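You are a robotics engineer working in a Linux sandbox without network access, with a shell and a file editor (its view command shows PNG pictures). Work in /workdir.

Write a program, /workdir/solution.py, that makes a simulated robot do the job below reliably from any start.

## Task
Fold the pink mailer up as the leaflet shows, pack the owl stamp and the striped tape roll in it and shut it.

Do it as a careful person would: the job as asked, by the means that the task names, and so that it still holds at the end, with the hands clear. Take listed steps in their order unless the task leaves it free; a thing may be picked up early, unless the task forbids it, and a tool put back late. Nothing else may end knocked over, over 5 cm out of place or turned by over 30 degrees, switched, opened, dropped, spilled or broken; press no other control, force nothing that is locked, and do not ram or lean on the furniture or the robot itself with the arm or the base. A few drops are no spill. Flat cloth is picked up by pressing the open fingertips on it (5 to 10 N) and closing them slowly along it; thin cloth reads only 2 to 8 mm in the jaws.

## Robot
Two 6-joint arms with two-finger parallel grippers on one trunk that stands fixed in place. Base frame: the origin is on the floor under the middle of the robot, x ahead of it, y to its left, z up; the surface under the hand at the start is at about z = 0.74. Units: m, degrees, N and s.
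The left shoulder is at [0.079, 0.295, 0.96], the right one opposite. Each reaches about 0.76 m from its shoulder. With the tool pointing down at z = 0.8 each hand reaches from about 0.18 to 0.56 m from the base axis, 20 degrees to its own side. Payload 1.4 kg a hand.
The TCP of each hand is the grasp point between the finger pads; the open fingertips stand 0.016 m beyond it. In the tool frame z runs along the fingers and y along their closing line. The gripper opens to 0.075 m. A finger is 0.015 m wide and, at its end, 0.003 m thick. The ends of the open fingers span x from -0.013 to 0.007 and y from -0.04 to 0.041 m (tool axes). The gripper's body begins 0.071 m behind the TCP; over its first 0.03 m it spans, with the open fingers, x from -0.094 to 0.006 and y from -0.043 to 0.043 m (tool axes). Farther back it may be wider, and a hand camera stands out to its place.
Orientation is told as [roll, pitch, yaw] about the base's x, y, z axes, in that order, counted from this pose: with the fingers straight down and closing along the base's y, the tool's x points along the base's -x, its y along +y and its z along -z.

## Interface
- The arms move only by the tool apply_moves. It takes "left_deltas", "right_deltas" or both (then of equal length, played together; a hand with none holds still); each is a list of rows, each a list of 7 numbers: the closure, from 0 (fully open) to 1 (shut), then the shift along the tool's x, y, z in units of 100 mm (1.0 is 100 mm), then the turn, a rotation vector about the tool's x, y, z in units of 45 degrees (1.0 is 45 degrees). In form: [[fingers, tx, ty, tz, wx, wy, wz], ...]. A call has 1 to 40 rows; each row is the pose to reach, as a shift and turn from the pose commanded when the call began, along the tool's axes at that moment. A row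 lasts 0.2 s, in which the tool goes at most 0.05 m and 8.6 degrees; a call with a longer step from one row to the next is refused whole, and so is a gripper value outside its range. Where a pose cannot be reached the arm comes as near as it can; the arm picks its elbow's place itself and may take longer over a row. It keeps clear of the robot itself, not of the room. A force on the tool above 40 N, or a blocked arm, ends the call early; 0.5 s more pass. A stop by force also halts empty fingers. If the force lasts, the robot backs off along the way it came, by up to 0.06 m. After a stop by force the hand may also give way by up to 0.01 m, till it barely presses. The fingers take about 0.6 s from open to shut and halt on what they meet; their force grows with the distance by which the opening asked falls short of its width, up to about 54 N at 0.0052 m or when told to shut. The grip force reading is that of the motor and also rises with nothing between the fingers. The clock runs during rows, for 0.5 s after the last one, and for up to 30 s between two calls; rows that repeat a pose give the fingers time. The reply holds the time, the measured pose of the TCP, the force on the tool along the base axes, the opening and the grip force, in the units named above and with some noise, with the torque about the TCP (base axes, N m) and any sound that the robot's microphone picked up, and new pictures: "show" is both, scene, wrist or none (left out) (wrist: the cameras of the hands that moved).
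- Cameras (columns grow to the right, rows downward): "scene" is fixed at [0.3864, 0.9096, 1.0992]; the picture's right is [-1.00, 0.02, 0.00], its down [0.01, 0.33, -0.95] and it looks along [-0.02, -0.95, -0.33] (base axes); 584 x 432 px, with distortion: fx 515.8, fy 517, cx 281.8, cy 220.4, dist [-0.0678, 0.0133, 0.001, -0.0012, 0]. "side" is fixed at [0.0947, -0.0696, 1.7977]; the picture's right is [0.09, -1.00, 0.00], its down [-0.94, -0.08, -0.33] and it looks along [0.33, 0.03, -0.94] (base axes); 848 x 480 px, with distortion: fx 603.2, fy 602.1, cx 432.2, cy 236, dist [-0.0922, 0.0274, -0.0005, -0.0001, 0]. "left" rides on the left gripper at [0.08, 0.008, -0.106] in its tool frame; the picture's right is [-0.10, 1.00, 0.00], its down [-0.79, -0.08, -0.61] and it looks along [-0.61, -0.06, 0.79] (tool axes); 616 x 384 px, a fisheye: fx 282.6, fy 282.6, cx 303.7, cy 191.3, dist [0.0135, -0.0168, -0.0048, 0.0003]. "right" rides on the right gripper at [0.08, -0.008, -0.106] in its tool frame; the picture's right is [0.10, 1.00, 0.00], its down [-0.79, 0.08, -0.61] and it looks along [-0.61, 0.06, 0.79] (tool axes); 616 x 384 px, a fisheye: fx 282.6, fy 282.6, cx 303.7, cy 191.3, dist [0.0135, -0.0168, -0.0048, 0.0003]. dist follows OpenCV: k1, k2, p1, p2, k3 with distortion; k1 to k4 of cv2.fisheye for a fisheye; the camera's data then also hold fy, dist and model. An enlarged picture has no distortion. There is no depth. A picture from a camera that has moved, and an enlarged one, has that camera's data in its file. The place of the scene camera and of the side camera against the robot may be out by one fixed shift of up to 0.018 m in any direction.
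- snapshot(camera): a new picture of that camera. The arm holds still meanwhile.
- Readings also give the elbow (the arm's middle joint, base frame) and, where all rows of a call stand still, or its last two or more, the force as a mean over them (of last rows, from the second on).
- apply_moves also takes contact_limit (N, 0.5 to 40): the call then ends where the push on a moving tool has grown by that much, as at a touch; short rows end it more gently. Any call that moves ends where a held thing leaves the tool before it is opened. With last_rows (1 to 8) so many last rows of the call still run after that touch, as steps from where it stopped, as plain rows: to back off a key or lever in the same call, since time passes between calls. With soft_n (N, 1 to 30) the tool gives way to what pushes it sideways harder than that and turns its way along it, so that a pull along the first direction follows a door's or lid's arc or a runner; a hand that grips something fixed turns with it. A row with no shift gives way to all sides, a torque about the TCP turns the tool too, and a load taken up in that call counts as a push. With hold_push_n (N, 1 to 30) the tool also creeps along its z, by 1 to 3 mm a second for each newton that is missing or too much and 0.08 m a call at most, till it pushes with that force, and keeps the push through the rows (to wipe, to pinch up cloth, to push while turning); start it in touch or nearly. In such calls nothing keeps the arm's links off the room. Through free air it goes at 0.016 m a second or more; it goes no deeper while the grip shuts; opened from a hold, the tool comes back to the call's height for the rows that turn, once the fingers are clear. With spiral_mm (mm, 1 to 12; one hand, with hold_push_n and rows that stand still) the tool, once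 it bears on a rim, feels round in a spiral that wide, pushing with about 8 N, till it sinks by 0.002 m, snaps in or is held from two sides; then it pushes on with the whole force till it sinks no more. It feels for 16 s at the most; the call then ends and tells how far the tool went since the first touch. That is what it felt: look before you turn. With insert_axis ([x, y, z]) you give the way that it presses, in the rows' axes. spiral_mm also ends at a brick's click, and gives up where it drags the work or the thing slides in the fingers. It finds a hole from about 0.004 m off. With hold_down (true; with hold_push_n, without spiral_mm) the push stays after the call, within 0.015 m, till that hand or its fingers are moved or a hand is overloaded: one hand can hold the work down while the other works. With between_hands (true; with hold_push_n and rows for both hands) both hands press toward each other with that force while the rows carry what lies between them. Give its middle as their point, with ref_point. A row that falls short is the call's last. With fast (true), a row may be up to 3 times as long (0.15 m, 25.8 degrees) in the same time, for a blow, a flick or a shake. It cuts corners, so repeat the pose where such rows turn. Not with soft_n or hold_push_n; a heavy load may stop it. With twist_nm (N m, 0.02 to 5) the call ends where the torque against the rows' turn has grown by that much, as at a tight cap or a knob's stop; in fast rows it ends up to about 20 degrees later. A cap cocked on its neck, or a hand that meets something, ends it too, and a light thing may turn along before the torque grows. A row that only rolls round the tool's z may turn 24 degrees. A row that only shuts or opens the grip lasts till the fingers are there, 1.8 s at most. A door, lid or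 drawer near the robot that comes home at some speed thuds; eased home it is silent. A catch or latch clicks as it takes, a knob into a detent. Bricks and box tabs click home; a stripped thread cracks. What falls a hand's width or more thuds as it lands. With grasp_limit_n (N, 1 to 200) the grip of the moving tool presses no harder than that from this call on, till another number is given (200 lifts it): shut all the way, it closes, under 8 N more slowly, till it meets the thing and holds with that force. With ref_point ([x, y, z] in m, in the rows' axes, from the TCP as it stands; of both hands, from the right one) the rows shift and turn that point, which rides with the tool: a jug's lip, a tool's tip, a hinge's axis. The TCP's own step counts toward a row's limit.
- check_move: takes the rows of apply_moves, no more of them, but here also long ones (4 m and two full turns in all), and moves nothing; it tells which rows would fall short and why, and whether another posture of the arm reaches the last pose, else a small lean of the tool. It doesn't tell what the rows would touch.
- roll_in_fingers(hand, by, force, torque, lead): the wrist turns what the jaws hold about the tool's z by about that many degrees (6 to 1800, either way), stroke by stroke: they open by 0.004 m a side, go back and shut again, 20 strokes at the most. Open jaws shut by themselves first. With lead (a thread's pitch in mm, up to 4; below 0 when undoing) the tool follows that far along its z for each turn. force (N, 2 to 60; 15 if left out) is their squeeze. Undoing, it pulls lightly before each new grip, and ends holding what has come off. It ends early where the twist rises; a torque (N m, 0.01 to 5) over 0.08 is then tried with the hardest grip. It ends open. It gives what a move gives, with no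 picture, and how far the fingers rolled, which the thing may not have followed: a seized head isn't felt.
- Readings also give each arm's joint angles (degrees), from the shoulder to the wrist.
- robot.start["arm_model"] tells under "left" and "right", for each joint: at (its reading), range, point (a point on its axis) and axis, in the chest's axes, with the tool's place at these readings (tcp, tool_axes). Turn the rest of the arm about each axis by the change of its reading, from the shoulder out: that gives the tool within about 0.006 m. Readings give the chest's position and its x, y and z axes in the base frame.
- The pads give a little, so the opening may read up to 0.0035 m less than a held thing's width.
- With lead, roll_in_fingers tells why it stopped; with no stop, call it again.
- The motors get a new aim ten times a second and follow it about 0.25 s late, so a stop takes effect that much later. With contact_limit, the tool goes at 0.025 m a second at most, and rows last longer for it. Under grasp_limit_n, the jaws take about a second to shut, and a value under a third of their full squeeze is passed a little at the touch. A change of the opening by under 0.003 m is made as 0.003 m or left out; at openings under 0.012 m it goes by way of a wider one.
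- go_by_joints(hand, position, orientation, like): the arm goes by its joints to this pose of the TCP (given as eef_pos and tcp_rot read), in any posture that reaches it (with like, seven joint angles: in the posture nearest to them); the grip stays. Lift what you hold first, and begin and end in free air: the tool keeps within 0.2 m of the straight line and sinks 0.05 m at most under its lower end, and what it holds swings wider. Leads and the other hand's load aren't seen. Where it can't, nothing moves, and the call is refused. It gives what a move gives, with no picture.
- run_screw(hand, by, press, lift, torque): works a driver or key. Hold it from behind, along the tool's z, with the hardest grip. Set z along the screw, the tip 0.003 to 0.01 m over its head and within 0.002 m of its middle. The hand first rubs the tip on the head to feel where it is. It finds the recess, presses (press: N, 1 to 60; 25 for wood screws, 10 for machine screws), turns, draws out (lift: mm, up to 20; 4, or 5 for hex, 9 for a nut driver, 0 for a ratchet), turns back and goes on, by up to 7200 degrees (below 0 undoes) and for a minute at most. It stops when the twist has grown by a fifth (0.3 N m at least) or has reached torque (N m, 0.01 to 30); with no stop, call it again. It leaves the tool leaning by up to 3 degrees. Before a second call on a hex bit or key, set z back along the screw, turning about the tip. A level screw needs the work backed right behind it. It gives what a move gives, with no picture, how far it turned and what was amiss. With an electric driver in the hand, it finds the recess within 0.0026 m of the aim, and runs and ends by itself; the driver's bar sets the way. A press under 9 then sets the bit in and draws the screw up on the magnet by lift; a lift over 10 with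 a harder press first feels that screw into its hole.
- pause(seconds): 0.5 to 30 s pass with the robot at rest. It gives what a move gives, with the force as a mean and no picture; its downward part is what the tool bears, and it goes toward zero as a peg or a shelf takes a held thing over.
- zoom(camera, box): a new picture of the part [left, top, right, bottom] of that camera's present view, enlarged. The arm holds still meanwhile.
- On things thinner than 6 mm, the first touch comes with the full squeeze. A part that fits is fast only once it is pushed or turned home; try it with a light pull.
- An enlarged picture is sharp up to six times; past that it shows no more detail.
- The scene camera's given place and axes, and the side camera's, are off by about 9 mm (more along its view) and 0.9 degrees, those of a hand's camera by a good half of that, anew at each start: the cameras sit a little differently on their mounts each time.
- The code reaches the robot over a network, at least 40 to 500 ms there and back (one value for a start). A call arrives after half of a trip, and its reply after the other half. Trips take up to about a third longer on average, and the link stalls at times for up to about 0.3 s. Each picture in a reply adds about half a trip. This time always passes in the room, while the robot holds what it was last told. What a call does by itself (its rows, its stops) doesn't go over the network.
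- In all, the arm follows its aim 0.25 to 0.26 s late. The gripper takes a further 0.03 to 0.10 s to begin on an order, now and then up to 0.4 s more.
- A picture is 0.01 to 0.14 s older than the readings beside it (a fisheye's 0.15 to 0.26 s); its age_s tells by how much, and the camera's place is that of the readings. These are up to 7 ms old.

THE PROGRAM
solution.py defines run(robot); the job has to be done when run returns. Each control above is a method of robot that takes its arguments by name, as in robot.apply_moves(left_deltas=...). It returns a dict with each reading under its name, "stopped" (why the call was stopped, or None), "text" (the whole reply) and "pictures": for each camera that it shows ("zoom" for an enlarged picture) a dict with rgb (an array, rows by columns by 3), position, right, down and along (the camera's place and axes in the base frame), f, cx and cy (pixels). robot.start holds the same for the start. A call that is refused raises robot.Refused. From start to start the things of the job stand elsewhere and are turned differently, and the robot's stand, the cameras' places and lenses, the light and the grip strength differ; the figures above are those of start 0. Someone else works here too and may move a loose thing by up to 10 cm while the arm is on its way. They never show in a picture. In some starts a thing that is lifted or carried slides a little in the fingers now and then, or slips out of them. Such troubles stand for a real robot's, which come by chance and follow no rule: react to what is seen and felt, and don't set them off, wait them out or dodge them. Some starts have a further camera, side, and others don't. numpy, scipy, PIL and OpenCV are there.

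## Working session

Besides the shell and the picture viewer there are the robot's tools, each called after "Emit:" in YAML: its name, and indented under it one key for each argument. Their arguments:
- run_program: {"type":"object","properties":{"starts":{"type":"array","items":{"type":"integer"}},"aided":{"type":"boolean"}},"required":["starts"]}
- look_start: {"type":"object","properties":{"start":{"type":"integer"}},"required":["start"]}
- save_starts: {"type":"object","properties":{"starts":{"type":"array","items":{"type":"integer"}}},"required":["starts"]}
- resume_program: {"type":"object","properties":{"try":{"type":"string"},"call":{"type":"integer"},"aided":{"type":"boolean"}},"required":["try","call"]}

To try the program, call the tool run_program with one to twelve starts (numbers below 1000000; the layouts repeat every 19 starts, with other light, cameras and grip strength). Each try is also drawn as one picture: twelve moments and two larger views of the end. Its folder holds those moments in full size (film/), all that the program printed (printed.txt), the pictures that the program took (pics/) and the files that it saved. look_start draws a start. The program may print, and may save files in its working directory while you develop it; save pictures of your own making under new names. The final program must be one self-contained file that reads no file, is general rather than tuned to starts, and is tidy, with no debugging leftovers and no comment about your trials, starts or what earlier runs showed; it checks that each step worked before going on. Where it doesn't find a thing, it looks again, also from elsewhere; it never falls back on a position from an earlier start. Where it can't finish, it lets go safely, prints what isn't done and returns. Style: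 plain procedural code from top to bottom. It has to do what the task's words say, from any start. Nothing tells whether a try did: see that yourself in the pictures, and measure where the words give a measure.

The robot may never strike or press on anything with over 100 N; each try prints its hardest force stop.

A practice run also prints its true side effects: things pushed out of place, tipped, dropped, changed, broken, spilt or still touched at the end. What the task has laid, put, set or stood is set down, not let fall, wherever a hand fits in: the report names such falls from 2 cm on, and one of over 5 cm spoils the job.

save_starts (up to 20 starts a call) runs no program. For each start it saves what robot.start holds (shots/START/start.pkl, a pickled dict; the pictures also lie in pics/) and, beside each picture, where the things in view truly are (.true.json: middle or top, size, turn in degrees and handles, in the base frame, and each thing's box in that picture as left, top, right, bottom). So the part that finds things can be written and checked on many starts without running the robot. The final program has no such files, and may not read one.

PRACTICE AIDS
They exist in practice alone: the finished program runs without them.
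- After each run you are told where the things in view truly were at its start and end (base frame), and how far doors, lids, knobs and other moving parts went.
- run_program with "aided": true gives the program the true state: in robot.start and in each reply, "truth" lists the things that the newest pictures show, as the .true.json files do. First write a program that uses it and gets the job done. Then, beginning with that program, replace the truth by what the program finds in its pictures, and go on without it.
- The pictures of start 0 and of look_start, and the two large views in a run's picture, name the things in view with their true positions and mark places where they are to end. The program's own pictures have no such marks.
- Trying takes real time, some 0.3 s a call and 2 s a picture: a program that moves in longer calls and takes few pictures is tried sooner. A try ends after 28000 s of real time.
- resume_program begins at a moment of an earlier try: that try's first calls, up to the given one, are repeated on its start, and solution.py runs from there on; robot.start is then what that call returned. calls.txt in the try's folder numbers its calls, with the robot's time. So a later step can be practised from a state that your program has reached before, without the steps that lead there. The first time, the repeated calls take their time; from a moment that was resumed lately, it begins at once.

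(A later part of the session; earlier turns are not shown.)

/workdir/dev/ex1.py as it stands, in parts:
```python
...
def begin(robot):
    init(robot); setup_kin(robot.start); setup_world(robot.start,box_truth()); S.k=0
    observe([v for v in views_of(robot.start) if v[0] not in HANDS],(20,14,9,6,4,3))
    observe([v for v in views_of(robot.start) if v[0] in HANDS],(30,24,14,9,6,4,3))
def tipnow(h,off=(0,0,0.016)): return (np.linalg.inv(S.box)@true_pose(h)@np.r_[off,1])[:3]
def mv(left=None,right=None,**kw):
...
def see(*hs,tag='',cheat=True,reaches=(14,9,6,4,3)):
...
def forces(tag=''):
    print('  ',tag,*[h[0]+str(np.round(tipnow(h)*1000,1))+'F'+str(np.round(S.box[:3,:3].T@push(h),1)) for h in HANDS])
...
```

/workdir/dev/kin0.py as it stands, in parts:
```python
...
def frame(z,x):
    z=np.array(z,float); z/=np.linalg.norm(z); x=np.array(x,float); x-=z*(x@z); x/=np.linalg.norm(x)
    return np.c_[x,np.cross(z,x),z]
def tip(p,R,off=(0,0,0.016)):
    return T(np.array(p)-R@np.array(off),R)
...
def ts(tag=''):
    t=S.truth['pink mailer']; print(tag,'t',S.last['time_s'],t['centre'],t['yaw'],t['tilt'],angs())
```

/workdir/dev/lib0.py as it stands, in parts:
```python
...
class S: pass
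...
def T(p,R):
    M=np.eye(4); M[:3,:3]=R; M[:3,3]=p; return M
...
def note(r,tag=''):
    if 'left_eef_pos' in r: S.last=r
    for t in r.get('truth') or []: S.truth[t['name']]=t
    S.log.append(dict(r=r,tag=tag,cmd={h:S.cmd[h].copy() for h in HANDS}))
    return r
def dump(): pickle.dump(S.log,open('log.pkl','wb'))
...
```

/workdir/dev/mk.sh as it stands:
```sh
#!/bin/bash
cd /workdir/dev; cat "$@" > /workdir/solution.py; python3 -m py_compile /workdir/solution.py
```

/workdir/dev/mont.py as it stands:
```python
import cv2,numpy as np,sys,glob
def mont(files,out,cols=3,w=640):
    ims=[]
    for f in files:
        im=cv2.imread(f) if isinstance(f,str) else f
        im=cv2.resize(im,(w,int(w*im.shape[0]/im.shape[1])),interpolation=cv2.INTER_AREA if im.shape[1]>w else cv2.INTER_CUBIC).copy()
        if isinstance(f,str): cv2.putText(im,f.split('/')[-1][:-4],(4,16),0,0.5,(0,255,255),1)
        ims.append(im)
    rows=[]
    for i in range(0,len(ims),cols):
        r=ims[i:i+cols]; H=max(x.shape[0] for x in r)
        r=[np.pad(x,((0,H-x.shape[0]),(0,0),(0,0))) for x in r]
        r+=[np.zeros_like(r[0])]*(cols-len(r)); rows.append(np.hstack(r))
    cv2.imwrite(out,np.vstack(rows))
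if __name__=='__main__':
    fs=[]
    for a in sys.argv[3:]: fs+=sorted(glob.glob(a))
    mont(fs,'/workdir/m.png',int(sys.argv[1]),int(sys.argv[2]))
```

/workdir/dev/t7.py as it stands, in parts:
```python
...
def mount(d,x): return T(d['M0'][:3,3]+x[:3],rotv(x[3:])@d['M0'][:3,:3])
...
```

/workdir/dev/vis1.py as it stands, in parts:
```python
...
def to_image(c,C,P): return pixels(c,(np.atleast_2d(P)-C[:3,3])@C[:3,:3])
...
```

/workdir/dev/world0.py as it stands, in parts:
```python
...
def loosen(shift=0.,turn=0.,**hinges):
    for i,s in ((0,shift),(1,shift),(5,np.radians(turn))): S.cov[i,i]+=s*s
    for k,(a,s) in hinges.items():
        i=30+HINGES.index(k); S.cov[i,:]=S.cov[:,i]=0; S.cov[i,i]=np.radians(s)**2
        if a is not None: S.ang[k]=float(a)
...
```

Emit:
run_program:
  starts: [6]
  aided: true

```text
start 6: the program ran to its end; ended at 50 s after 30 calls; force stops 0; side effects: mailer is still touched; picture: runs/008_start6/film.png
truly, at the start (base frame, m): pink mailer middle [0.419, 0.116, 0.741], turned -105.0 degrees; owl stamp middle [0.41, -0.171, 0.753], turned 165.0 degrees; pink mailer inside top [0.423, 0.115, 0.743], turned -105.0 degrees; striped tape roll middle [0.383, -0.249, 0.753], turned -20.0 degrees; order tray middle [0.397, -0.209, 0.744], turned 160.0 degrees; pink mailer right inner wall middle [0.371, -0.067, 0.741], turned to -0.0 degrees (shut 90.0, open 0.0); pink mailer right wall top middle [0.38, -0.034, 0.741], turned to -0.0 degrees (shut 90.0, open 0.0); pink mailer front wall middle [0.339, 0.137, 0.741], turned to 0.0 degrees (shut 90.0, open 0.0); pink mailer right outer wall middle [0.388, 0.0, 0.741], turned to -0.0 degrees (shut 90.0, open 0.0); pink mailer right front ear middle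 [0.313, 0.032, 0.741], turned to -0.0 degrees (shut 90.0, open 0.0); pink mailer left front ear middle [0.367, 0.24, 0.741], turned to -0.0 degrees (shut 90.0, open 0.0); pink mailer right back ear middle [0.471, -0.009, 0.741], turned to 0.0 degrees (shut 90.0, open 0.0); pink mailer left outer wall middle [0.449, 0.232, 0.741], turned to -0.0 degrees (shut 90.0, open 0.0); pink mailer right lid wing middle [0.552, -0.023, 0.741], turned to 0.0 degrees (shut 90.0, open 0.0); pink mailer left wall top middle [0.458, 0.266, 0.741], turned to -0.0 degrees (shut 90.0, open 0.0); pink mailer back wall middle [0.499, 0.095, 0.741], turned to -0.0 degrees (shut 90.0, open 0.0)
truly, at the end (base frame, m): pink mailer middle [0.436, 0.11, 0.741], turned -116.0 degrees; owl stamp middle [0.41, -0.171, 0.753], turned 165.0 degrees; pink mailer inside top [0.44, 0.108, 0.743], turned -116.0 degrees; striped tape roll middle [0.383, -0.249, 0.753], turned -20.0 degrees; pink mailer right outer wall middle [0.384, 0.002, 0.742], turned to 0.5 degrees (shut 90.0, open 0.0); pink mailer front wall middle [0.361, 0.146, 0.742], turned to 0.1 degrees (shut 90.0, open 0.0); pink mailer left front ear middle [0.409, 0.242, 0.742], turned to -0.0 degrees (shut 90.0, open 0.0); pink mailer right wall top middle [0.369, -0.03, 0.742], turned to -0.0 degrees (shut 90.0, open 0.0); pink mailer right back ear middle [0.463, -0.022, 0.742], turned to 0.5 degrees (shut 90.0, open 0.0); pink mailer right front ear middle [0.316, 0.048, 0.742], turned to 0.0 degrees (shut 90.0, open 0.0); pink mailer right inner wall middle [0.355, -0.06, 0.742], turned to -0.0 degrees (shut 90.0, open 0.0); pink mailer back wall middle [0.511, 0.074, 0.742], turned to 0.0 degrees (shut 90.0, open 0.0); pink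 mailer left outer wall middle [0.488, 0.218, 0.742], turned to 0.1 degrees (shut 90.0, open 0.0); pink mailer left wall top middle [0.503, 0.25, 0.742], turned to -0.0 degrees (shut 90.0, open 0.0); pink mailer right lid wing middle [0.541, -0.051, 0.742], turned to 0.4 degrees (shut 90.0, open 0.0); pink mailer left inner wall middle [0.517, 0.28, 0.742], turned to -0.0 degrees (shut 90.0, open 0.0)
truly, parts that move: pink mailer right inner wall turns from 90 (shut) to 0 (open) degrees: -0 at the start, -0 to -0 on the way, -0 at the end; pink mailer right wall top turns from 90 (shut) to 0 (open) degrees: -0 at the start, -0 to -0 on the way, -0 at the end; pink mailer front wall turns from 90 (shut) to 0 (open) degrees: 0 at the start, 0 to 1.2 on the way, 0.1 at the end; pink mailer right outer wall turns from 90 (shut) to 0 (open) degrees: -0 at the start, -0 to 0.5 on the way, 0.5 at the end; pink mailer right front ear turns from 90 (shut) to 0 (open) degrees: -0 at the start, -0 to -0 on the way, 0 at the end; pink mailer left front ear turns from 90 (shut) to 0 (open) degrees: -0 at the start, -0 to -0 on the way, -0 at the end; pink mailer right back ear turns from 90 (shut) to 0 (open) degrees: 0 at the start, 0 to 0.5 on the way, 0.5 at the end; pink mailer left outer wall turns from 90 (shut) to 0 (open) degrees: -0 at the start, -0 to 0.1 on the way, 0.1 at the end
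near t6 n588 0.75 box [7.7 -0.9] [0.419, 0.116, 0.741] -105.0 0 l[-49.8 -127.2 18] r[75.1 5.2 18.1] 
   hold l[-50 -127.4 17.9]F[-0.4 0.5 -2.9] r[74.4 1.3 2]F[0.1 -0.5 -9]
hold t10 n277 0.71 box [7.8 -0.8] [0.419, 0.116, 0.741] -105.0 0 l[-49.9 -127.5 18] r[74.5 1.2 2] 
   down l[-49.8 -124 1.5]F[-0.6 0.6 -4.2] r[74.5 1.2 2]F[0.1 -0.5 -9]
   edge l[-47.8 -114.5 1.8]F[-0.3 2.5 -0.9] r[74.5 1.2 2]F[0.1 -0.5 -9]
edge t16 n222 0.58 box [8.6 -2.3] [0.419, 0.116, 0.741] -105.0 0 l[-49.1 -115.7 1.6] r[73.3 0.3 2] 
   arc l[-43.8 -86.5 29.6]F[0.1 -0.5 1.6] r[73.1 0.7 2]F[0.2 -0.6 -8.9]
arc t19 n257 0.67 box [8.8 -1.4] [0.421, 0.115, 0.741] -106.0 0 l[-41.5 -89.4 29.8] r[73.5 0.4 2] 
   down l[-50 -124 1.8]F[-0.6 0.7 -4.5] r[73.4 0.3 2]F[0.2 -0.6 -8.9]
   edge l[-41.4 -68.7 17.1]F[-0.1 0.9 -0.7] r[73.5 2 1.8]F[0.3 -0.7 -8.7]
edge t26 n72 0.19 box [0.7 0.5] [0.43, 0.112, 0.741] -112.0 0 l[-41.1 -71.4 16.5] r[72.9 2.2 1.8] 
   arc l[-41.9 -62.4 38.7]F[0.4 -0.7 1.7] r[72.9 2.2 1.8]F[0.3 -0.7 -8.7]
arc t30 n255 0.67 box [9.1 -1.5] [0.43, 0.112, 0.741] -112.0 0 l[-36 -73.1 39.3] r[73.6 -0.2 1.8] 
   down l[-49.9 -126.8 1]F[-1.7 3.1 -8.6] r[73.6 -0.1 1.8]F[0.4 -0.7 -8.7]
   edge l[-44.9 -86.4 16]F[-0.4 1 -1.5] r[73.6 -0.2 1.8]F[0.4 -0.7 -8.7]
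edge t36 n264 0.68 box [10 -1.5] [0.43, 0.112, 0.741] -112.0 0 l[-45.3 -86.7 16.4] r[73.7 -1 1.8] 
   arc l[-46.1 -80.3 38.9]F[0.5 -1.1 1.9] r[73.7 -1 1.8]F[0.4 -0.7 -8.7]
arc t39 n259 0.67 box [10.5 -1.1] [0.43, 0.112, 0.741] -112.0 0 l[-45.6 -80.5 39] r[74.3 -1.2 1.8] 
   down l[-49.1 -123.4 1.8]F[-0.5 0.2 -3.6] r[74.3 -1.2 1.8]F[0.4 -0.7 -8.7]
   edge l[-49.3 -113.6 1.8]F[0.1 3.4 -0] r[74.2 -1 1.8]F[0.4 -0.7 -8.8]
edge t46 n175 0.53 box [10.2 -2.5] [0.431, 0.112, 0.741] -113.0 0 l[-48.3 -116.2 1.3] r[73.3 -0.6 1.8] 
   arc l[-49.9 -82.3 28.7]F[0.7 0.6 0.6] r[72.9 0.5 2]F[0.3 -0.8 -8.8]
arc t50 n253 0.63 box [8.7 -3.3] [0.436, 0.11, 0.741] -116.0 0 l[-46.3 -89 28.6] r[71.8 0.2 2]
```

```bash
cd /workdir/dev; cat > e5.py <<'E'
def closeup(h,off,tag):
    c=S.robot.start['pictures'][h]; q=to_image(c,S.mount[h],np.array(off))[0]
    p=note(S.robot.zoom(camera=h,box=[int(q[0]-60),int(q[1]-40),int(q[0]+60),int(q[1]+36)]),'zoom')['pictures']['zoom']
    S.k+=1; cv2.imwrite('c%02d_%s.jpg'%(S.k,tag),p['rgb'][:,:,::-1])
def run(robot):
    begin(robot)
    rad=S.box[:3,:3].T@np.array([.7,.7,0]); Rr=frame(rad*.3+[0,0,-1],-rad); CO=(0.006,0,0.016)
    Rl=frame((0,.15,-1),(-1,0,0))
    mv(left=tip((-.05,-.135,.08),Rl),right=tip((.05,0.01,.08),Rr,CO),gl=1,gr=0)
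    mv(left=tip((-.05,-.125,.015),Rl),right=tip((.05,0.01,.015),Rr,CO),hold=1); see('left','right',tag='near')
    mv(right=[tip((.05,0.01,.003),Rr,CO),(tip((.05,0.01,.003),Rr,CO),(0,0,-16))],step=0.008,hold=2); forces('hold'); loosen(0.002,1); see('left',tag='hold')
    sg=np.sign(Rl[1,1])
    for name,tilt,N,g in (('pad',.2,4,0.6),('pad',.2,8,0.6),('closed',0.2,8,1),('pad',.5,6,0.6)):
        Rl=frame((0,tilt,-1),(-1,0,0)); off=(0,-sg*0.0375*(1-g),0.016) if g<1 else (0,sg*0.0025,0.016)
        P=lambda v,z:tip((-.05,v,z),Rl,off)
        mv(left=P(-.121,.015),gl=g,hold=2); see('left',tag=name)
        mv(left=(P(-.118,.001),(0,0,-2)),step=0.005,hold=2); forces('down')
        mv(left=(P(-.1143,.001),(0,N,-3)),step=0.005,hold=2); forces('edge'); closeup('left',off,'edge')
        for z,fz in ((0.001,0),(0.003,1),(0.006,2),(0.012,2)):
            mv(left=(P(-.1143+z*z/0.125,z),(0,N,fz)),step=0.002,hold=2); forces('up'); closeup('left',off,'up'); ts()
            if tipnow('left',off)[1]>-0.1: break
        loosen(0.003,2); see('left',tag='after')
        if S.ang['front']>5: break
    else: return dump()
    dump()
E
./mk.sh $(cat parts) e5.py
```

```text
(no output)
```

Emit:
run_program:
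  starts: [6]
  aided: true

```text
start 6: the program ran to its end; ended at 61 s after 56 calls; force stops 0; side effects: mailer is still touched; picture: runs/009_start6/film.png
truly, at the start (base frame, m): pink mailer middle [0.419, 0.116, 0.741], turned -105.0 degrees; owl stamp middle [0.41, -0.171, 0.753], turned 165.0 degrees; pink mailer inside top [0.423, 0.115, 0.743], turned -105.0 degrees; striped tape roll middle [0.383, -0.249, 0.753], turned -20.0 degrees; order tray middle [0.397, -0.209, 0.744], turned 160.0 degrees; pink mailer right inner wall middle [0.371, -0.067, 0.741], turned to -0.0 degrees (shut 90.0, open 0.0); pink mailer right wall top middle [0.38, -0.034, 0.741], turned to -0.0 degrees (shut 90.0, open 0.0); pink mailer front wall middle [0.339, 0.137, 0.741], turned to 0.0 degrees (shut 90.0, open 0.0); pink mailer right outer wall middle [0.388, 0.0, 0.741], turned to -0.0 degrees (shut 90.0, open 0.0); pink mailer right front ear middle [0.313, 0.032, 0.741], turned to -0.0 degrees (shut 90.0, open 0.0); pink mailer left front ear middle [0.367, 0.24, 0.741], turned to -0.0 degrees (shut 90.0, open 0.0); pink mailer right back ear middle [0.471, -0.009, 0.741], turned to 0.0 degrees (shut 90.0, open 0.0); pink mailer left outer wall middle [0.449, 0.232, 0.741], turned to -0.0 degrees (shut 90.0, open 0.0); pink mailer right lid wing middle [0.552, -0.023, 0.741], turned to 0.0 degrees (shut 90.0, open 0.0); pink mailer left wall top middle [0.458, 0.266, 0.741], turned to -0.0 degrees (shut 90.0, open 0.0); pink mailer back wall middle [0.499, 0.095, 0.741], turned to -0.0 degrees (shut 90.0, open 0.0)
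truly, at the end (base frame, m): pink mailer middle [0.426, 0.111, 0.741], turned -109.0 degrees; owl stamp middle [0.41, -0.171, 0.753], turned 165.0 degrees; pink mailer inside top [0.43, 0.11, 0.743], turned -109.0 degrees; striped tape roll middle [0.383, -0.249, 0.753], turned -20.0 degrees; pink mailer right outer wall middle [0.387, -0.002, 0.742], turned to 0.2 degrees (shut 90.0, open 0.0); pink mailer front wall middle [0.348, 0.138, 0.742], turned to 0.9 degrees (shut 90.0, open 0.0); pink mailer back wall middle [0.505, 0.084, 0.741], turned to 0.0 degrees (shut 90.0, open 0.0); pink mailer right back ear middle [0.468, -0.017, 0.742], turned to 0.2 degrees (shut 90.0, open 0.0); pink mailer left front ear middle [0.384, 0.239, 0.742], turned to 0.1 degrees (shut 90.0, open 0.0); pink mailer right wall top middle [0.376, -0.035, 0.742], turned to -0.0 degrees (shut 90.0, open 0.0); pink mailer right front ear middle [0.314, 0.036, 0.742], turned to 0.4 degrees (shut 90.0, open 0.0); pink mailer left outer wall middle [0.465, 0.225, 0.742], turned to 0.4 degrees (shut 90.0, open 0.0); pink mailer right inner wall middle [0.365, -0.067, 0.742], turned to -0.0 degrees (shut 90.0, open 0.0); pink mailer left wall top middle [0.476, 0.258, 0.742], turned to -0.0 degrees (shut 90.0, open 0.0); pink mailer left back ear middle [0.538, 0.186, 0.742], turned to 0.0 degrees (shut 90.0, open 0.0); pink mailer right lid wing middle [0.549, -0.037, 0.742], turned to 0.0 degrees (shut 90.0, open 0.0)
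truly, parts that move: pink mailer right inner wall turns from 90 (shut) to 0 (open) degrees: -0 at the start, -0 to -0 on the way, -0 at the end; pink mailer right wall top turns from 90 (shut) to 0 (open) degrees: -0 at the start, -0 to -0 on the way, -0 at the end; pink mailer front wall turns from 90 (shut) to 0 (open) degrees: 0 at the start, 0 to 0.9 on the way, 0.9 at the end; pink mailer right outer wall turns from 90 (shut) to 0 (open) degrees: -0 at the start, -0 to 0.2 on the way, 0.2 at the end; pink mailer right front ear turns from 90 (shut) to 0 (open) degrees: -0 at the start, -0 to 0.4 on the way, 0.4 at the end; pink mailer left front ear turns from 90 (shut) to 0 (open) degrees: -0 at the start, -0 to 0.1 on the way, 0.1 at the end; pink mailer right back ear turns from 90 (shut) to 0 (open) degrees: 0 at the start, 0 to 0.2 on the way, 0.2 at the end; pink mailer left outer wall turns from 90 (shut) to 0 (open) degrees: -0 at the start, -0 to 0.4 on the way, 0.4 at the end
es)']
   up l[-49.9 -105.2 4.5]F[0 0 0] r[48.2 11.3 3]F[0.5 -0.1 -14.1]
 t 33.3 [0.419, 0.116, 0.741] -105.0 0 {}
   MSG ['left hand out of reach, approached as far as the arm can: row 2 (row 2: the arm would meet the other arm; short by 0.004 m and 1.0 degrees)']
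   up l[-49.9 -105.2 4.5]F[0 0 0] r[48.2 11.3 3]F[0.5 -0.1 -14.1]
 t 34.9 [0.419, 0.116, 0.741] -105.0 0 {}
after t35 n228 0.57 box [8.8 -1.4] [0.419, 0.116, 0.741] -105.0 0 l[-50.1 -105.1 4.4] r[48 11.5 3] 
closed t37 n190 0.47 box [7.2 -0.5] [0.42, 0.115, 0.741] -105.0 0 l[-50.9 -119.1 10.5] r[47.8 12.2 3.1] 
   down l[-49.8 -117.7 1.1]F[-0.1 -0.7 -1] r[47.7 12.3 3]F[0.6 -0.2 -14.1]
   MSG ['left hand out of reach, approached as far as the arm can: row 10 (row 10: the arm would meet the other arm; short by 0.007 m and 1.0 degrees)']
   edge l[-48.6 -112.9 1.4]F[0 0 0] r[47.7 12.3 3]F[0.6 -0.2 -14.1]
   MSG ['left hand out of reach, approached as far as the arm can: row 2 (row 2: the arm would meet the other arm; short by 0.003 m and 1.0 degrees)']
   up l[-48.6 -112.9 1.4]F[0 0 0] r[47.8 12.3 3]F[0.6 -0.2 -14.1]
 t 44.0 [0.42, 0.115, 0.741] -105.0 0 {}
   MSG ['left hand out of reach, approached as far as the arm can: row 2 (row 2: the arm would meet the other arm; short by 0.004 m and 1.0 degrees)']
   up l[-48.6 -112.9 1.4]F[0 0 0] r[47.8 12.3 3]F[0.6 -0.2 -14.1]
 t 45.6 [0.42, 0.115, 0.741] -105.0 0 {}
   MSG ['left hand out of reach, approached as far as the arm can: row 2 (row 2: the arm would meet the other arm; short by 0.004 m and 1.0 degrees)']
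   up l[-48.6 -112.8 1.4]F[0 0 0] r[47.8 12.3 3]F[0.6 -0.2 -14.1]
 t 47.2 [0.42, 0.115, 0.741] -105.0 0 {}
   MSG ['left hand out of reach, approached as far as the arm can: row 2 (row 2: the arm would meet the other arm; short by 0.004 m and 1.0 degrees)']
   up l[-48.5 -112.8 1.4]F[0 0 0] r[47.8 12.4 2.9]F[0.6 -0.2 -14]
 t 48.9 [0.42, 0.115, 0.741] -105.0 0 {}
after t49 n219 0.55 box [9.3 -1.1] [0.42, 0.115, 0.741] -105.0 0 l[-48 -115.5 1.3] r[47.7 10.6 2.9] 
pad t52 n88 0.23 box [3.1 2.9] [0.426, 0.111, 0.741] -109.0 0 l[-43 -75.5 30.7] r[48.5 13.5 2.8] 
   down l[-43.7 -77.4 14.1]F[4.5 -16.7 18.8] r[48.5 13.5 2.7]F[0.6 -0.4 -13.9]
   edge l[-31.6 -36.5 40.4]F[2.7 -16.8 14.2] r[48.5 13.5 2.7]F[0.6 -0.4 -13.9]
   up l[-31 -26.5 51.9]F[2.2 -16.4 12.4] r[48.5 13.4 2.7]F[0.6 -0.4 -13.9]
 t 60.5 [0.426, 0.111, 0.741] -109.0 0 {'front wall': 0.9}
after t60 n190 0.53 box [8.9 -1.3] [0.426, 0.111, 0.741] -109.0 0 l[-32.9 -34.4 52.7] r[45.3 9.9 2.7]
```

```bash
cd /workdir; python3 dev/mont.py 5 360 'runs/009_start6/c*.jpg'
```

```text
(no output)
```

View /workdir/m.png

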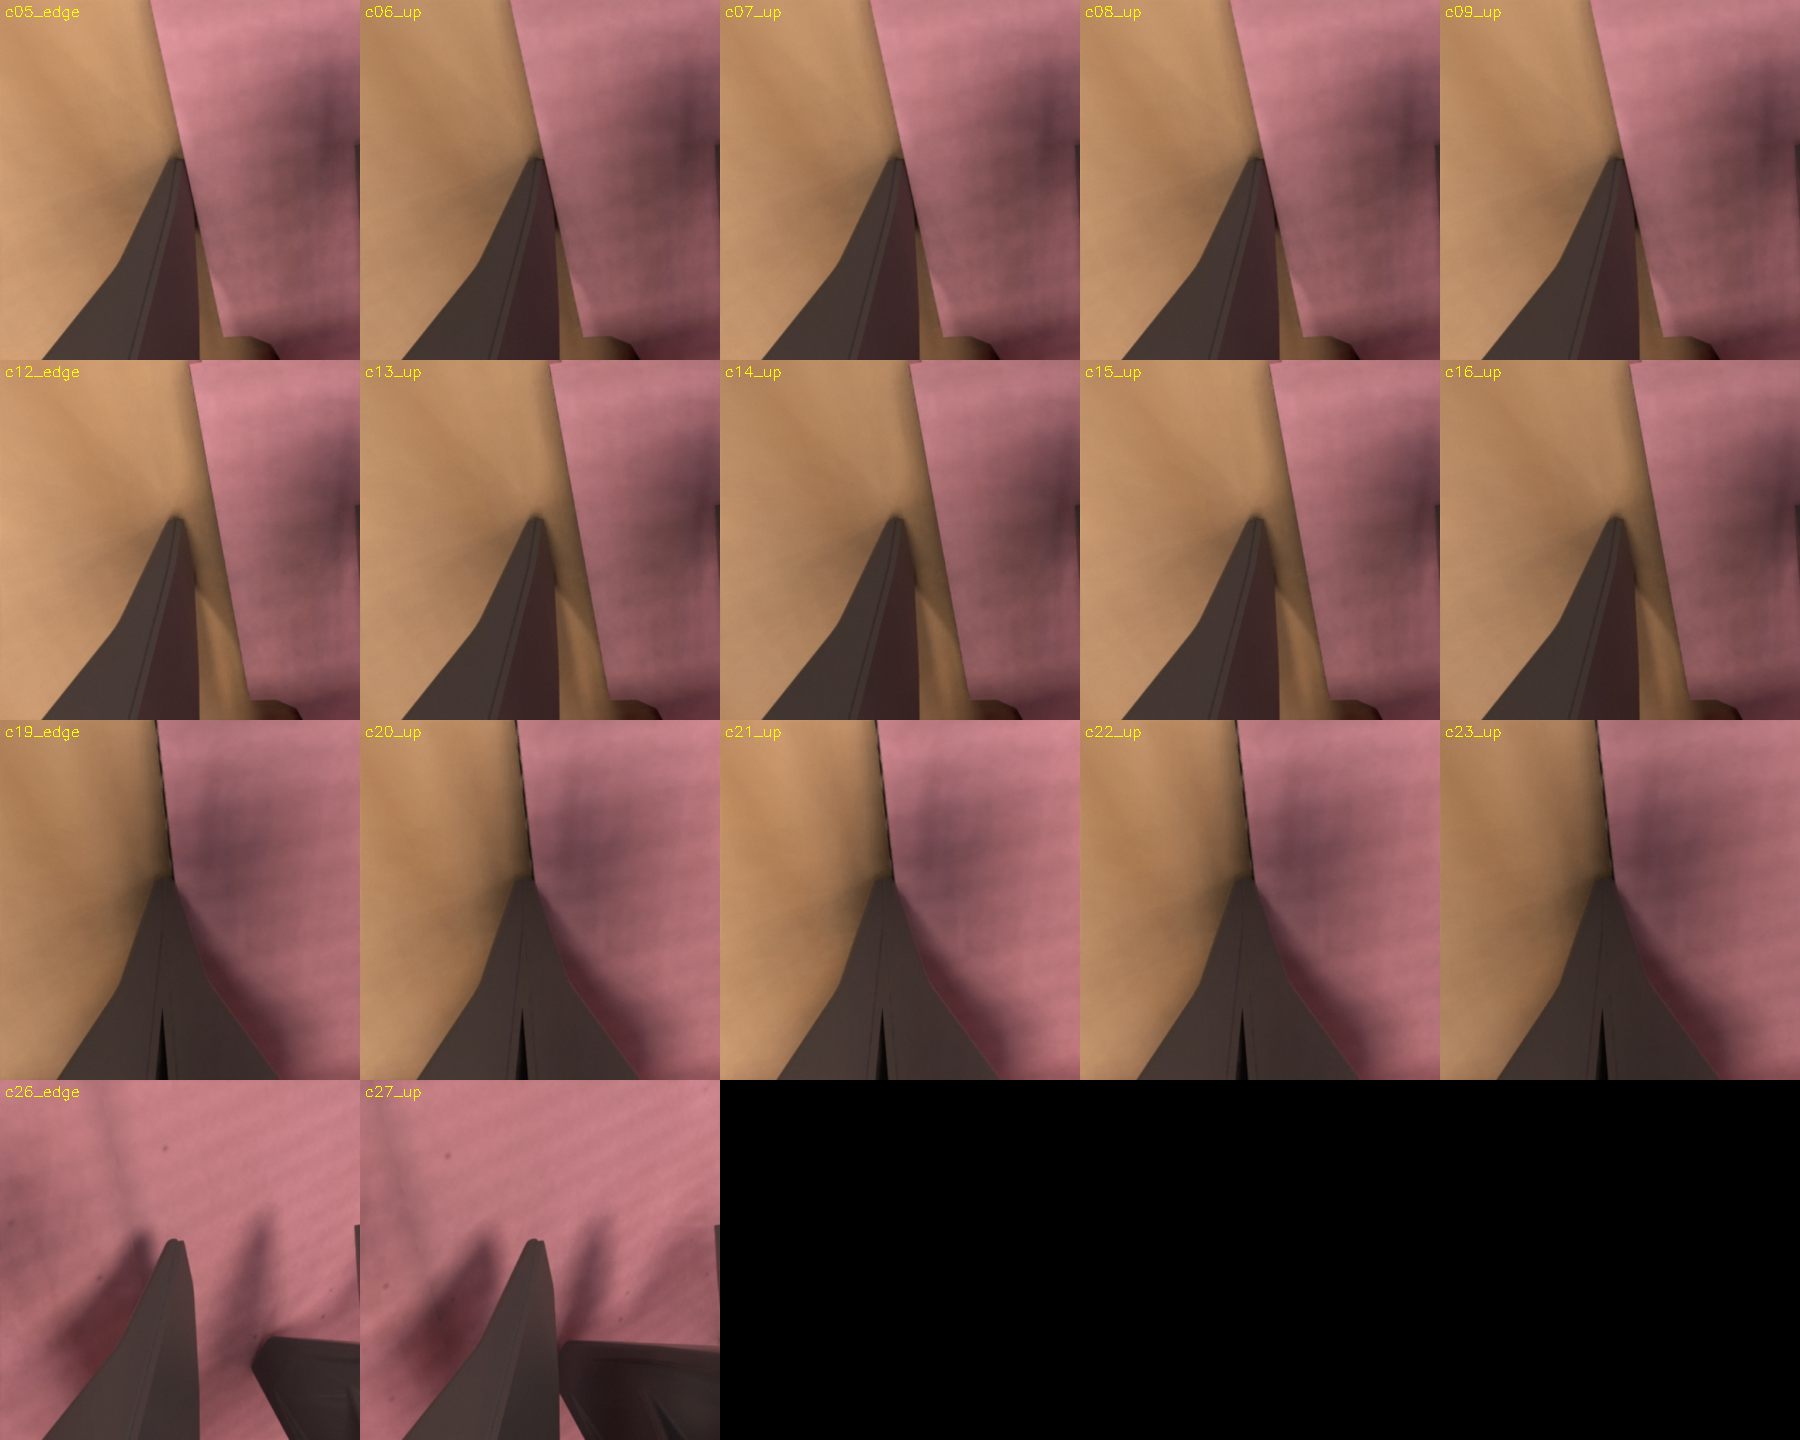

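```bash
cd /workdir; ls; ls dev runs; cat dev/parts; cat dev/mk.sh
```

```text
__pycache__
dev
m.png
m0.png
m1.png
pics
runs
shots
solution.py
start0
dev:
blank_raw.png
cal0.py
e1.py
e2.py
e3.py
e4.py
e5.py
ex0.py
ex1.py
kin0.py
lib0.py
mk.sh
mont.py
parts
pr.sh
t1.py
t2.py
t3.py
t4.py
t5.py
t6.py
t7.py
t8.py
t9.py
txt.py
vis0.py
vis1.py
world0.py

runs:
002_start0
003_start8
004_start15
005_start6
006_start6
007_start6
008_start6
009_start6
lib0.py kin0.py vis1.py cal0.py world0.py ex1.py
#!/bin/bash
cd /workdir/dev; cat "$@" > /workdir/solution.py; python3 -m py_compile /workdir/solution.py
```

```bash
cd /workdir/dev; cat lib0.py kin0.py
```

```text
import numpy as np, cv2, pickle, time, re
from scipy.spatial.transform import Rotation as Rot
np.set_printoptions(precision=4,suppress=True,linewidth=200)
DOWN=np.diag([-1.,1.,-1.])
HANDS=('left','right')
class S: pass
def rpy(r,p,y): return Rot.from_euler('xyz',[r,p,y],degrees=True).as_matrix()@DOWN
def rot(ax,deg):
    ax=np.asarray(ax,float); return Rot.from_rotvec(ax/np.linalg.norm(ax)*np.radians(deg)).as_matrix()
def T(p,R):
    M=np.eye(4); M[:3,:3]=R; M[:3,3]=p; return M
def meas(h,r=None):
    r=r or S.last
    return T(r[h+'_eef_pos'],rpy(*r[h+'_tcp_rot']))
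def init(robot):
    S.robot=robot; S.last=robot.start; S.log=[]; S.truth={}
    S.cmd={h:meas(h) for h in HANDS}; S.grip={h:float(np.clip(1-robot.start[h+'_opening']/0.075,0,1)) for h in HANDS}
    note(robot.start,'start')
def note(r,tag=''):
    if 'left_eef_pos' in r: S.last=r
    for t in r.get('truth') or []: S.truth[t['name']]=t
    S.log.append(dict(r=r,tag=tag,cmd={h:S.cmd[h].copy() for h in HANDS}))
    return r
def dump(): pickle.dump(S.log,open('log.pkl','wb'))
def lerp(A,B,t):
    rv=Rot.from_matrix(A[:3,:3].T@B[:3,:3]).as_rotvec()
    return T(A[:3,3]*(1-t)+B[:3,3]*t,A[:3,:3]@Rot.from_rotvec(rv*t).as_matrix())
def dist(A,B):
    return np.linalg.norm(A[:3,3]-B[:3,3]),np.degrees(np.linalg.norm(Rot.from_matrix(A[:3,:3].T@B[:3,:3]).as_rotvec()))
def play(paths,grips=None,show=None,**kw):
    n=len(next(iter(paths.values())))
    for i in range(0,n,40):
        a={}
        for h,P in paths.items():
            I=np.linalg.inv(S.cmd[h]); rows=[]
            for k,M in enumerate(P[i:i+40]):
                D=I@M
                g=S.grip[h] if not grips or h not in grips else (grips[h][i+k] if np.ndim(grips[h]) else grips[h])
                rows.append([float(g),*map(float,D[:3,3]*10),*map(float,Rot.from_matrix(D[:3,:3]).as_rotvec(degrees=True)/45)])
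            a[h+'_deltas']=rows
        if show and i+40>=n: a['show']=show
        r=S.robot.apply_moves(**a,**kw)
        prev={h:S.cmd[h] for h in paths}
        for h,P in paths.items():
            S.cmd[h]=P[min(i+40,n)-1].copy(); S.grip[h]=a[h+'_deltas'][-1][0]
        note(r,'move')
        msg=[x for x in r['text'].split('\n') if not re.match(r'(time_s|stops so far|left_|right_|chest|(left|right) joints allow)',x)]
        if msg: print('   MSG',[m[:170] for m in msg])
        if r['stopped'] or 'out of reach' in r['text']:
            r['short']=True
            for h,P in paths.items():
                Q=[prev[h]]+P[i:i+40]; M=meas(h)
                C=[lerp(a_,b_,t) for a_,b_ in zip(Q,Q[1:]) for t in np.linspace(0,1,11)]
                c=min(C,key=lambda c:dist(c,M)[0]+0.001*dist(c,M)[1])
                S.cmd[h]=c if "on the row's line" in r['text'] else M
            S.log[-1]['cmd']={h:S.cmd[h].copy() for h in HANDS}
            break
    return r
def go(left=None,right=None,gl=None,gr=None,step=0.03,astep=7.,hold=0,**kw):
    W={h:(w if isinstance(w,list) else [w]) for h,w in (('left',left),('right',right)) if w is not None}
    G={h:g for h,g in (('left',gl),('right',gr)) if g is not None}
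    for h in G: W.setdefault(h,[S.cmd[h]])
    m=max(len(w) for w in W.values()); cur={h:S.cmd[h] for h in W}; P={h:[] for h in W}
    for k in range(m):
        tg={h:W[h][min(k,len(W[h])-1)] for h in W}
        n=max(1,*[int(np.ceil(max(dist(cur[h],tg[h])[0]/step,dist(cur[h],tg[h])[1]/astep))) for h in W])
        for h in W: P[h]+=[lerp(cur[h],tg[h],(i+1)/n) for i in range(n)]
        cur=tg
    for h in W: P[h]+=[P[h][-1]]*hold
    return play(P,G,**kw)
def err(h):
    M=meas(h); C=S.cmd[h]
    return np.round((M[:3,3]-C[:3,3])*1000,1),np.round(Rot.from_matrix(M[:3,:3]@C[:3,:3].T).as_rotvec(degrees=True),1)
def st(h,tag=''):
    r=S.last; print(tag,h,'t',r['time_s'],'pos',r[h+'_eef_pos'],'err',*err(h),'F',r[h+'_wrist_force'],'op',r[h+'_opening'],'q',r[h+'_joint angles'])
def snap(c): return note(S.robot.snapshot(camera=c),'snap')['pictures'][c]
def project(c,P):
    X=(np.atleast_2d(P)-c['position'])@np.array([c['right'],c['down'],c['along']]).T
    if c.get('model')=='fisheye':
        r=np.hypot(X[:,0],X[:,1]); th=np.arctan2(r,X[:,2]); k=c['dist']; t2=th*th
        s=th*(1+t2*(k[0]+t2*(k[1]+t2*(k[2]+t2*k[3]))))/np.maximum(r,1e-9); x,y=X[:,0]*s,X[:,1]*s
    else:
        x,y=X[:,0]/X[:,2],X[:,1]/X[:,2]
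        if 'dist' in c:
            k1,k2,p1,p2,k3=c['dist']; r2=x*x+y*y; s=1+r2*(k1+r2*(k2+r2*k3))
            x,y=x*s+2*p1*x*y+p2*(r2+2*x*x),y*s+p1*(r2+2*y*y)+2*p2*x*y
    return np.c_[c['cx']+c['f']*x,c['cy']+c.get('fy',c['f'])*y]
def zoom_at(cam,P,rad):
    c=S.robot.start['pictures'].get(cam) or S.cams[cam]
    u=project(c,P)[0]; d=np.linalg.norm(np.asarray(P)-c['position']); w=c['f']*rad/d; H,W=c['rgb'].shape[:2]
    b=[max(0,u[0]-w*W/H),max(0,u[1]-w),min(W,u[0]+w*W/H),min(H,u[1]+w)]
    return note(S.robot.zoom(camera=cam,box=[int(x) for x in b]),'zoom')['pictures']['zoom']
JI=[0,1,3,4,5,6]
def setup_kin(start):
    S.arm={}
    for h in HANDS:
        m=start['arm_model'][h]; c=np.array(start['chest position'])
        ax=np.array(m['axis'])[JI]; ax/=np.linalg.norm(ax,axis=1)[:,None]
        R=Rot.from_matrix(np.array(m['tool_axes']).T).as_matrix()
        S.arm[h]=dict(at=np.array(m['at'])[JI],ax=ax,pt=np.array(m['point'])[JI]+c,rng=np.array(m['range'])[JI],tool=T(np.array(m['tcp'])+c,R))
def fk(h,q,full=False):
    a=S.arm[h]; M=np.eye(4); ax=[]; pt=[]
    for i in range(6):
        ax.append(M[:3,:3]@a['ax'][i]); pt.append(M[:3,:3]@a['pt'][i]+M[:3,3])
        R=cv2.Rodrigues(a['ax'][i]*np.radians(q[i]-a['at'][i]))[0]
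        M=M@T(a['pt'][i]-R@a['pt'][i],R)
    M=M@a['tool']
    return (M,np.array(ax),np.array(pt)) if full else M
def ik(h,G,q0=None,it=40):
    a=S.arm[h]; q=np.array(a['at'] if q0 is None else q0,float)
    for _ in range(it):
        M,ax,pt=fk(h,q,True)
        e=np.r_[G[:3,3]-M[:3,3],0.2*cv2.Rodrigues(G[:3,:3]@M[:3,:3].T)[0].ravel()]
        if np.abs(e).max()<1e-4: break
        J=np.vstack([np.cross(ax,M[:3,3]-pt).T,0.2*ax.T])
        d=np.degrees(np.linalg.solve(J.T@J+1e-4*np.eye(6),J.T@e)); d*=min(1,25/np.abs(d).max())
        q=np.clip(q+d,a['rng'][:,0],a['rng'][:,1])
    return q,np.linalg.norm(e)
def joints(h): return np.array(S.last[h+'_joint angles'])[JI]
def frame(z,x):
    z=np.array(z,float); z/=np.linalg.norm(z); x=np.array(x,float); x-=z*(x@z); x/=np.linalg.norm(x)
    return np.c_[x,np.cross(z,x),z]
def tip(p,R,off=(0,0,0.016)):
    return T(np.array(p)-R@np.array(off),R)
def box_truth():
    t=S.truth['pink mailer']; return T([t['centre'][0],t['centre'][1],0.74],rot([0,0,1],t['yaw']))
def angs(*keys):
    return {n[12:]:t['now'] for n,t in S.truth.items() if 'now' in t and (abs(t['now'])>0.5)}
def ts(tag=''):
    t=S.truth['pink mailer']; print(tag,'t',S.last['time_s'],t['centre'],t['yaw'],t['tilt'],angs())
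```

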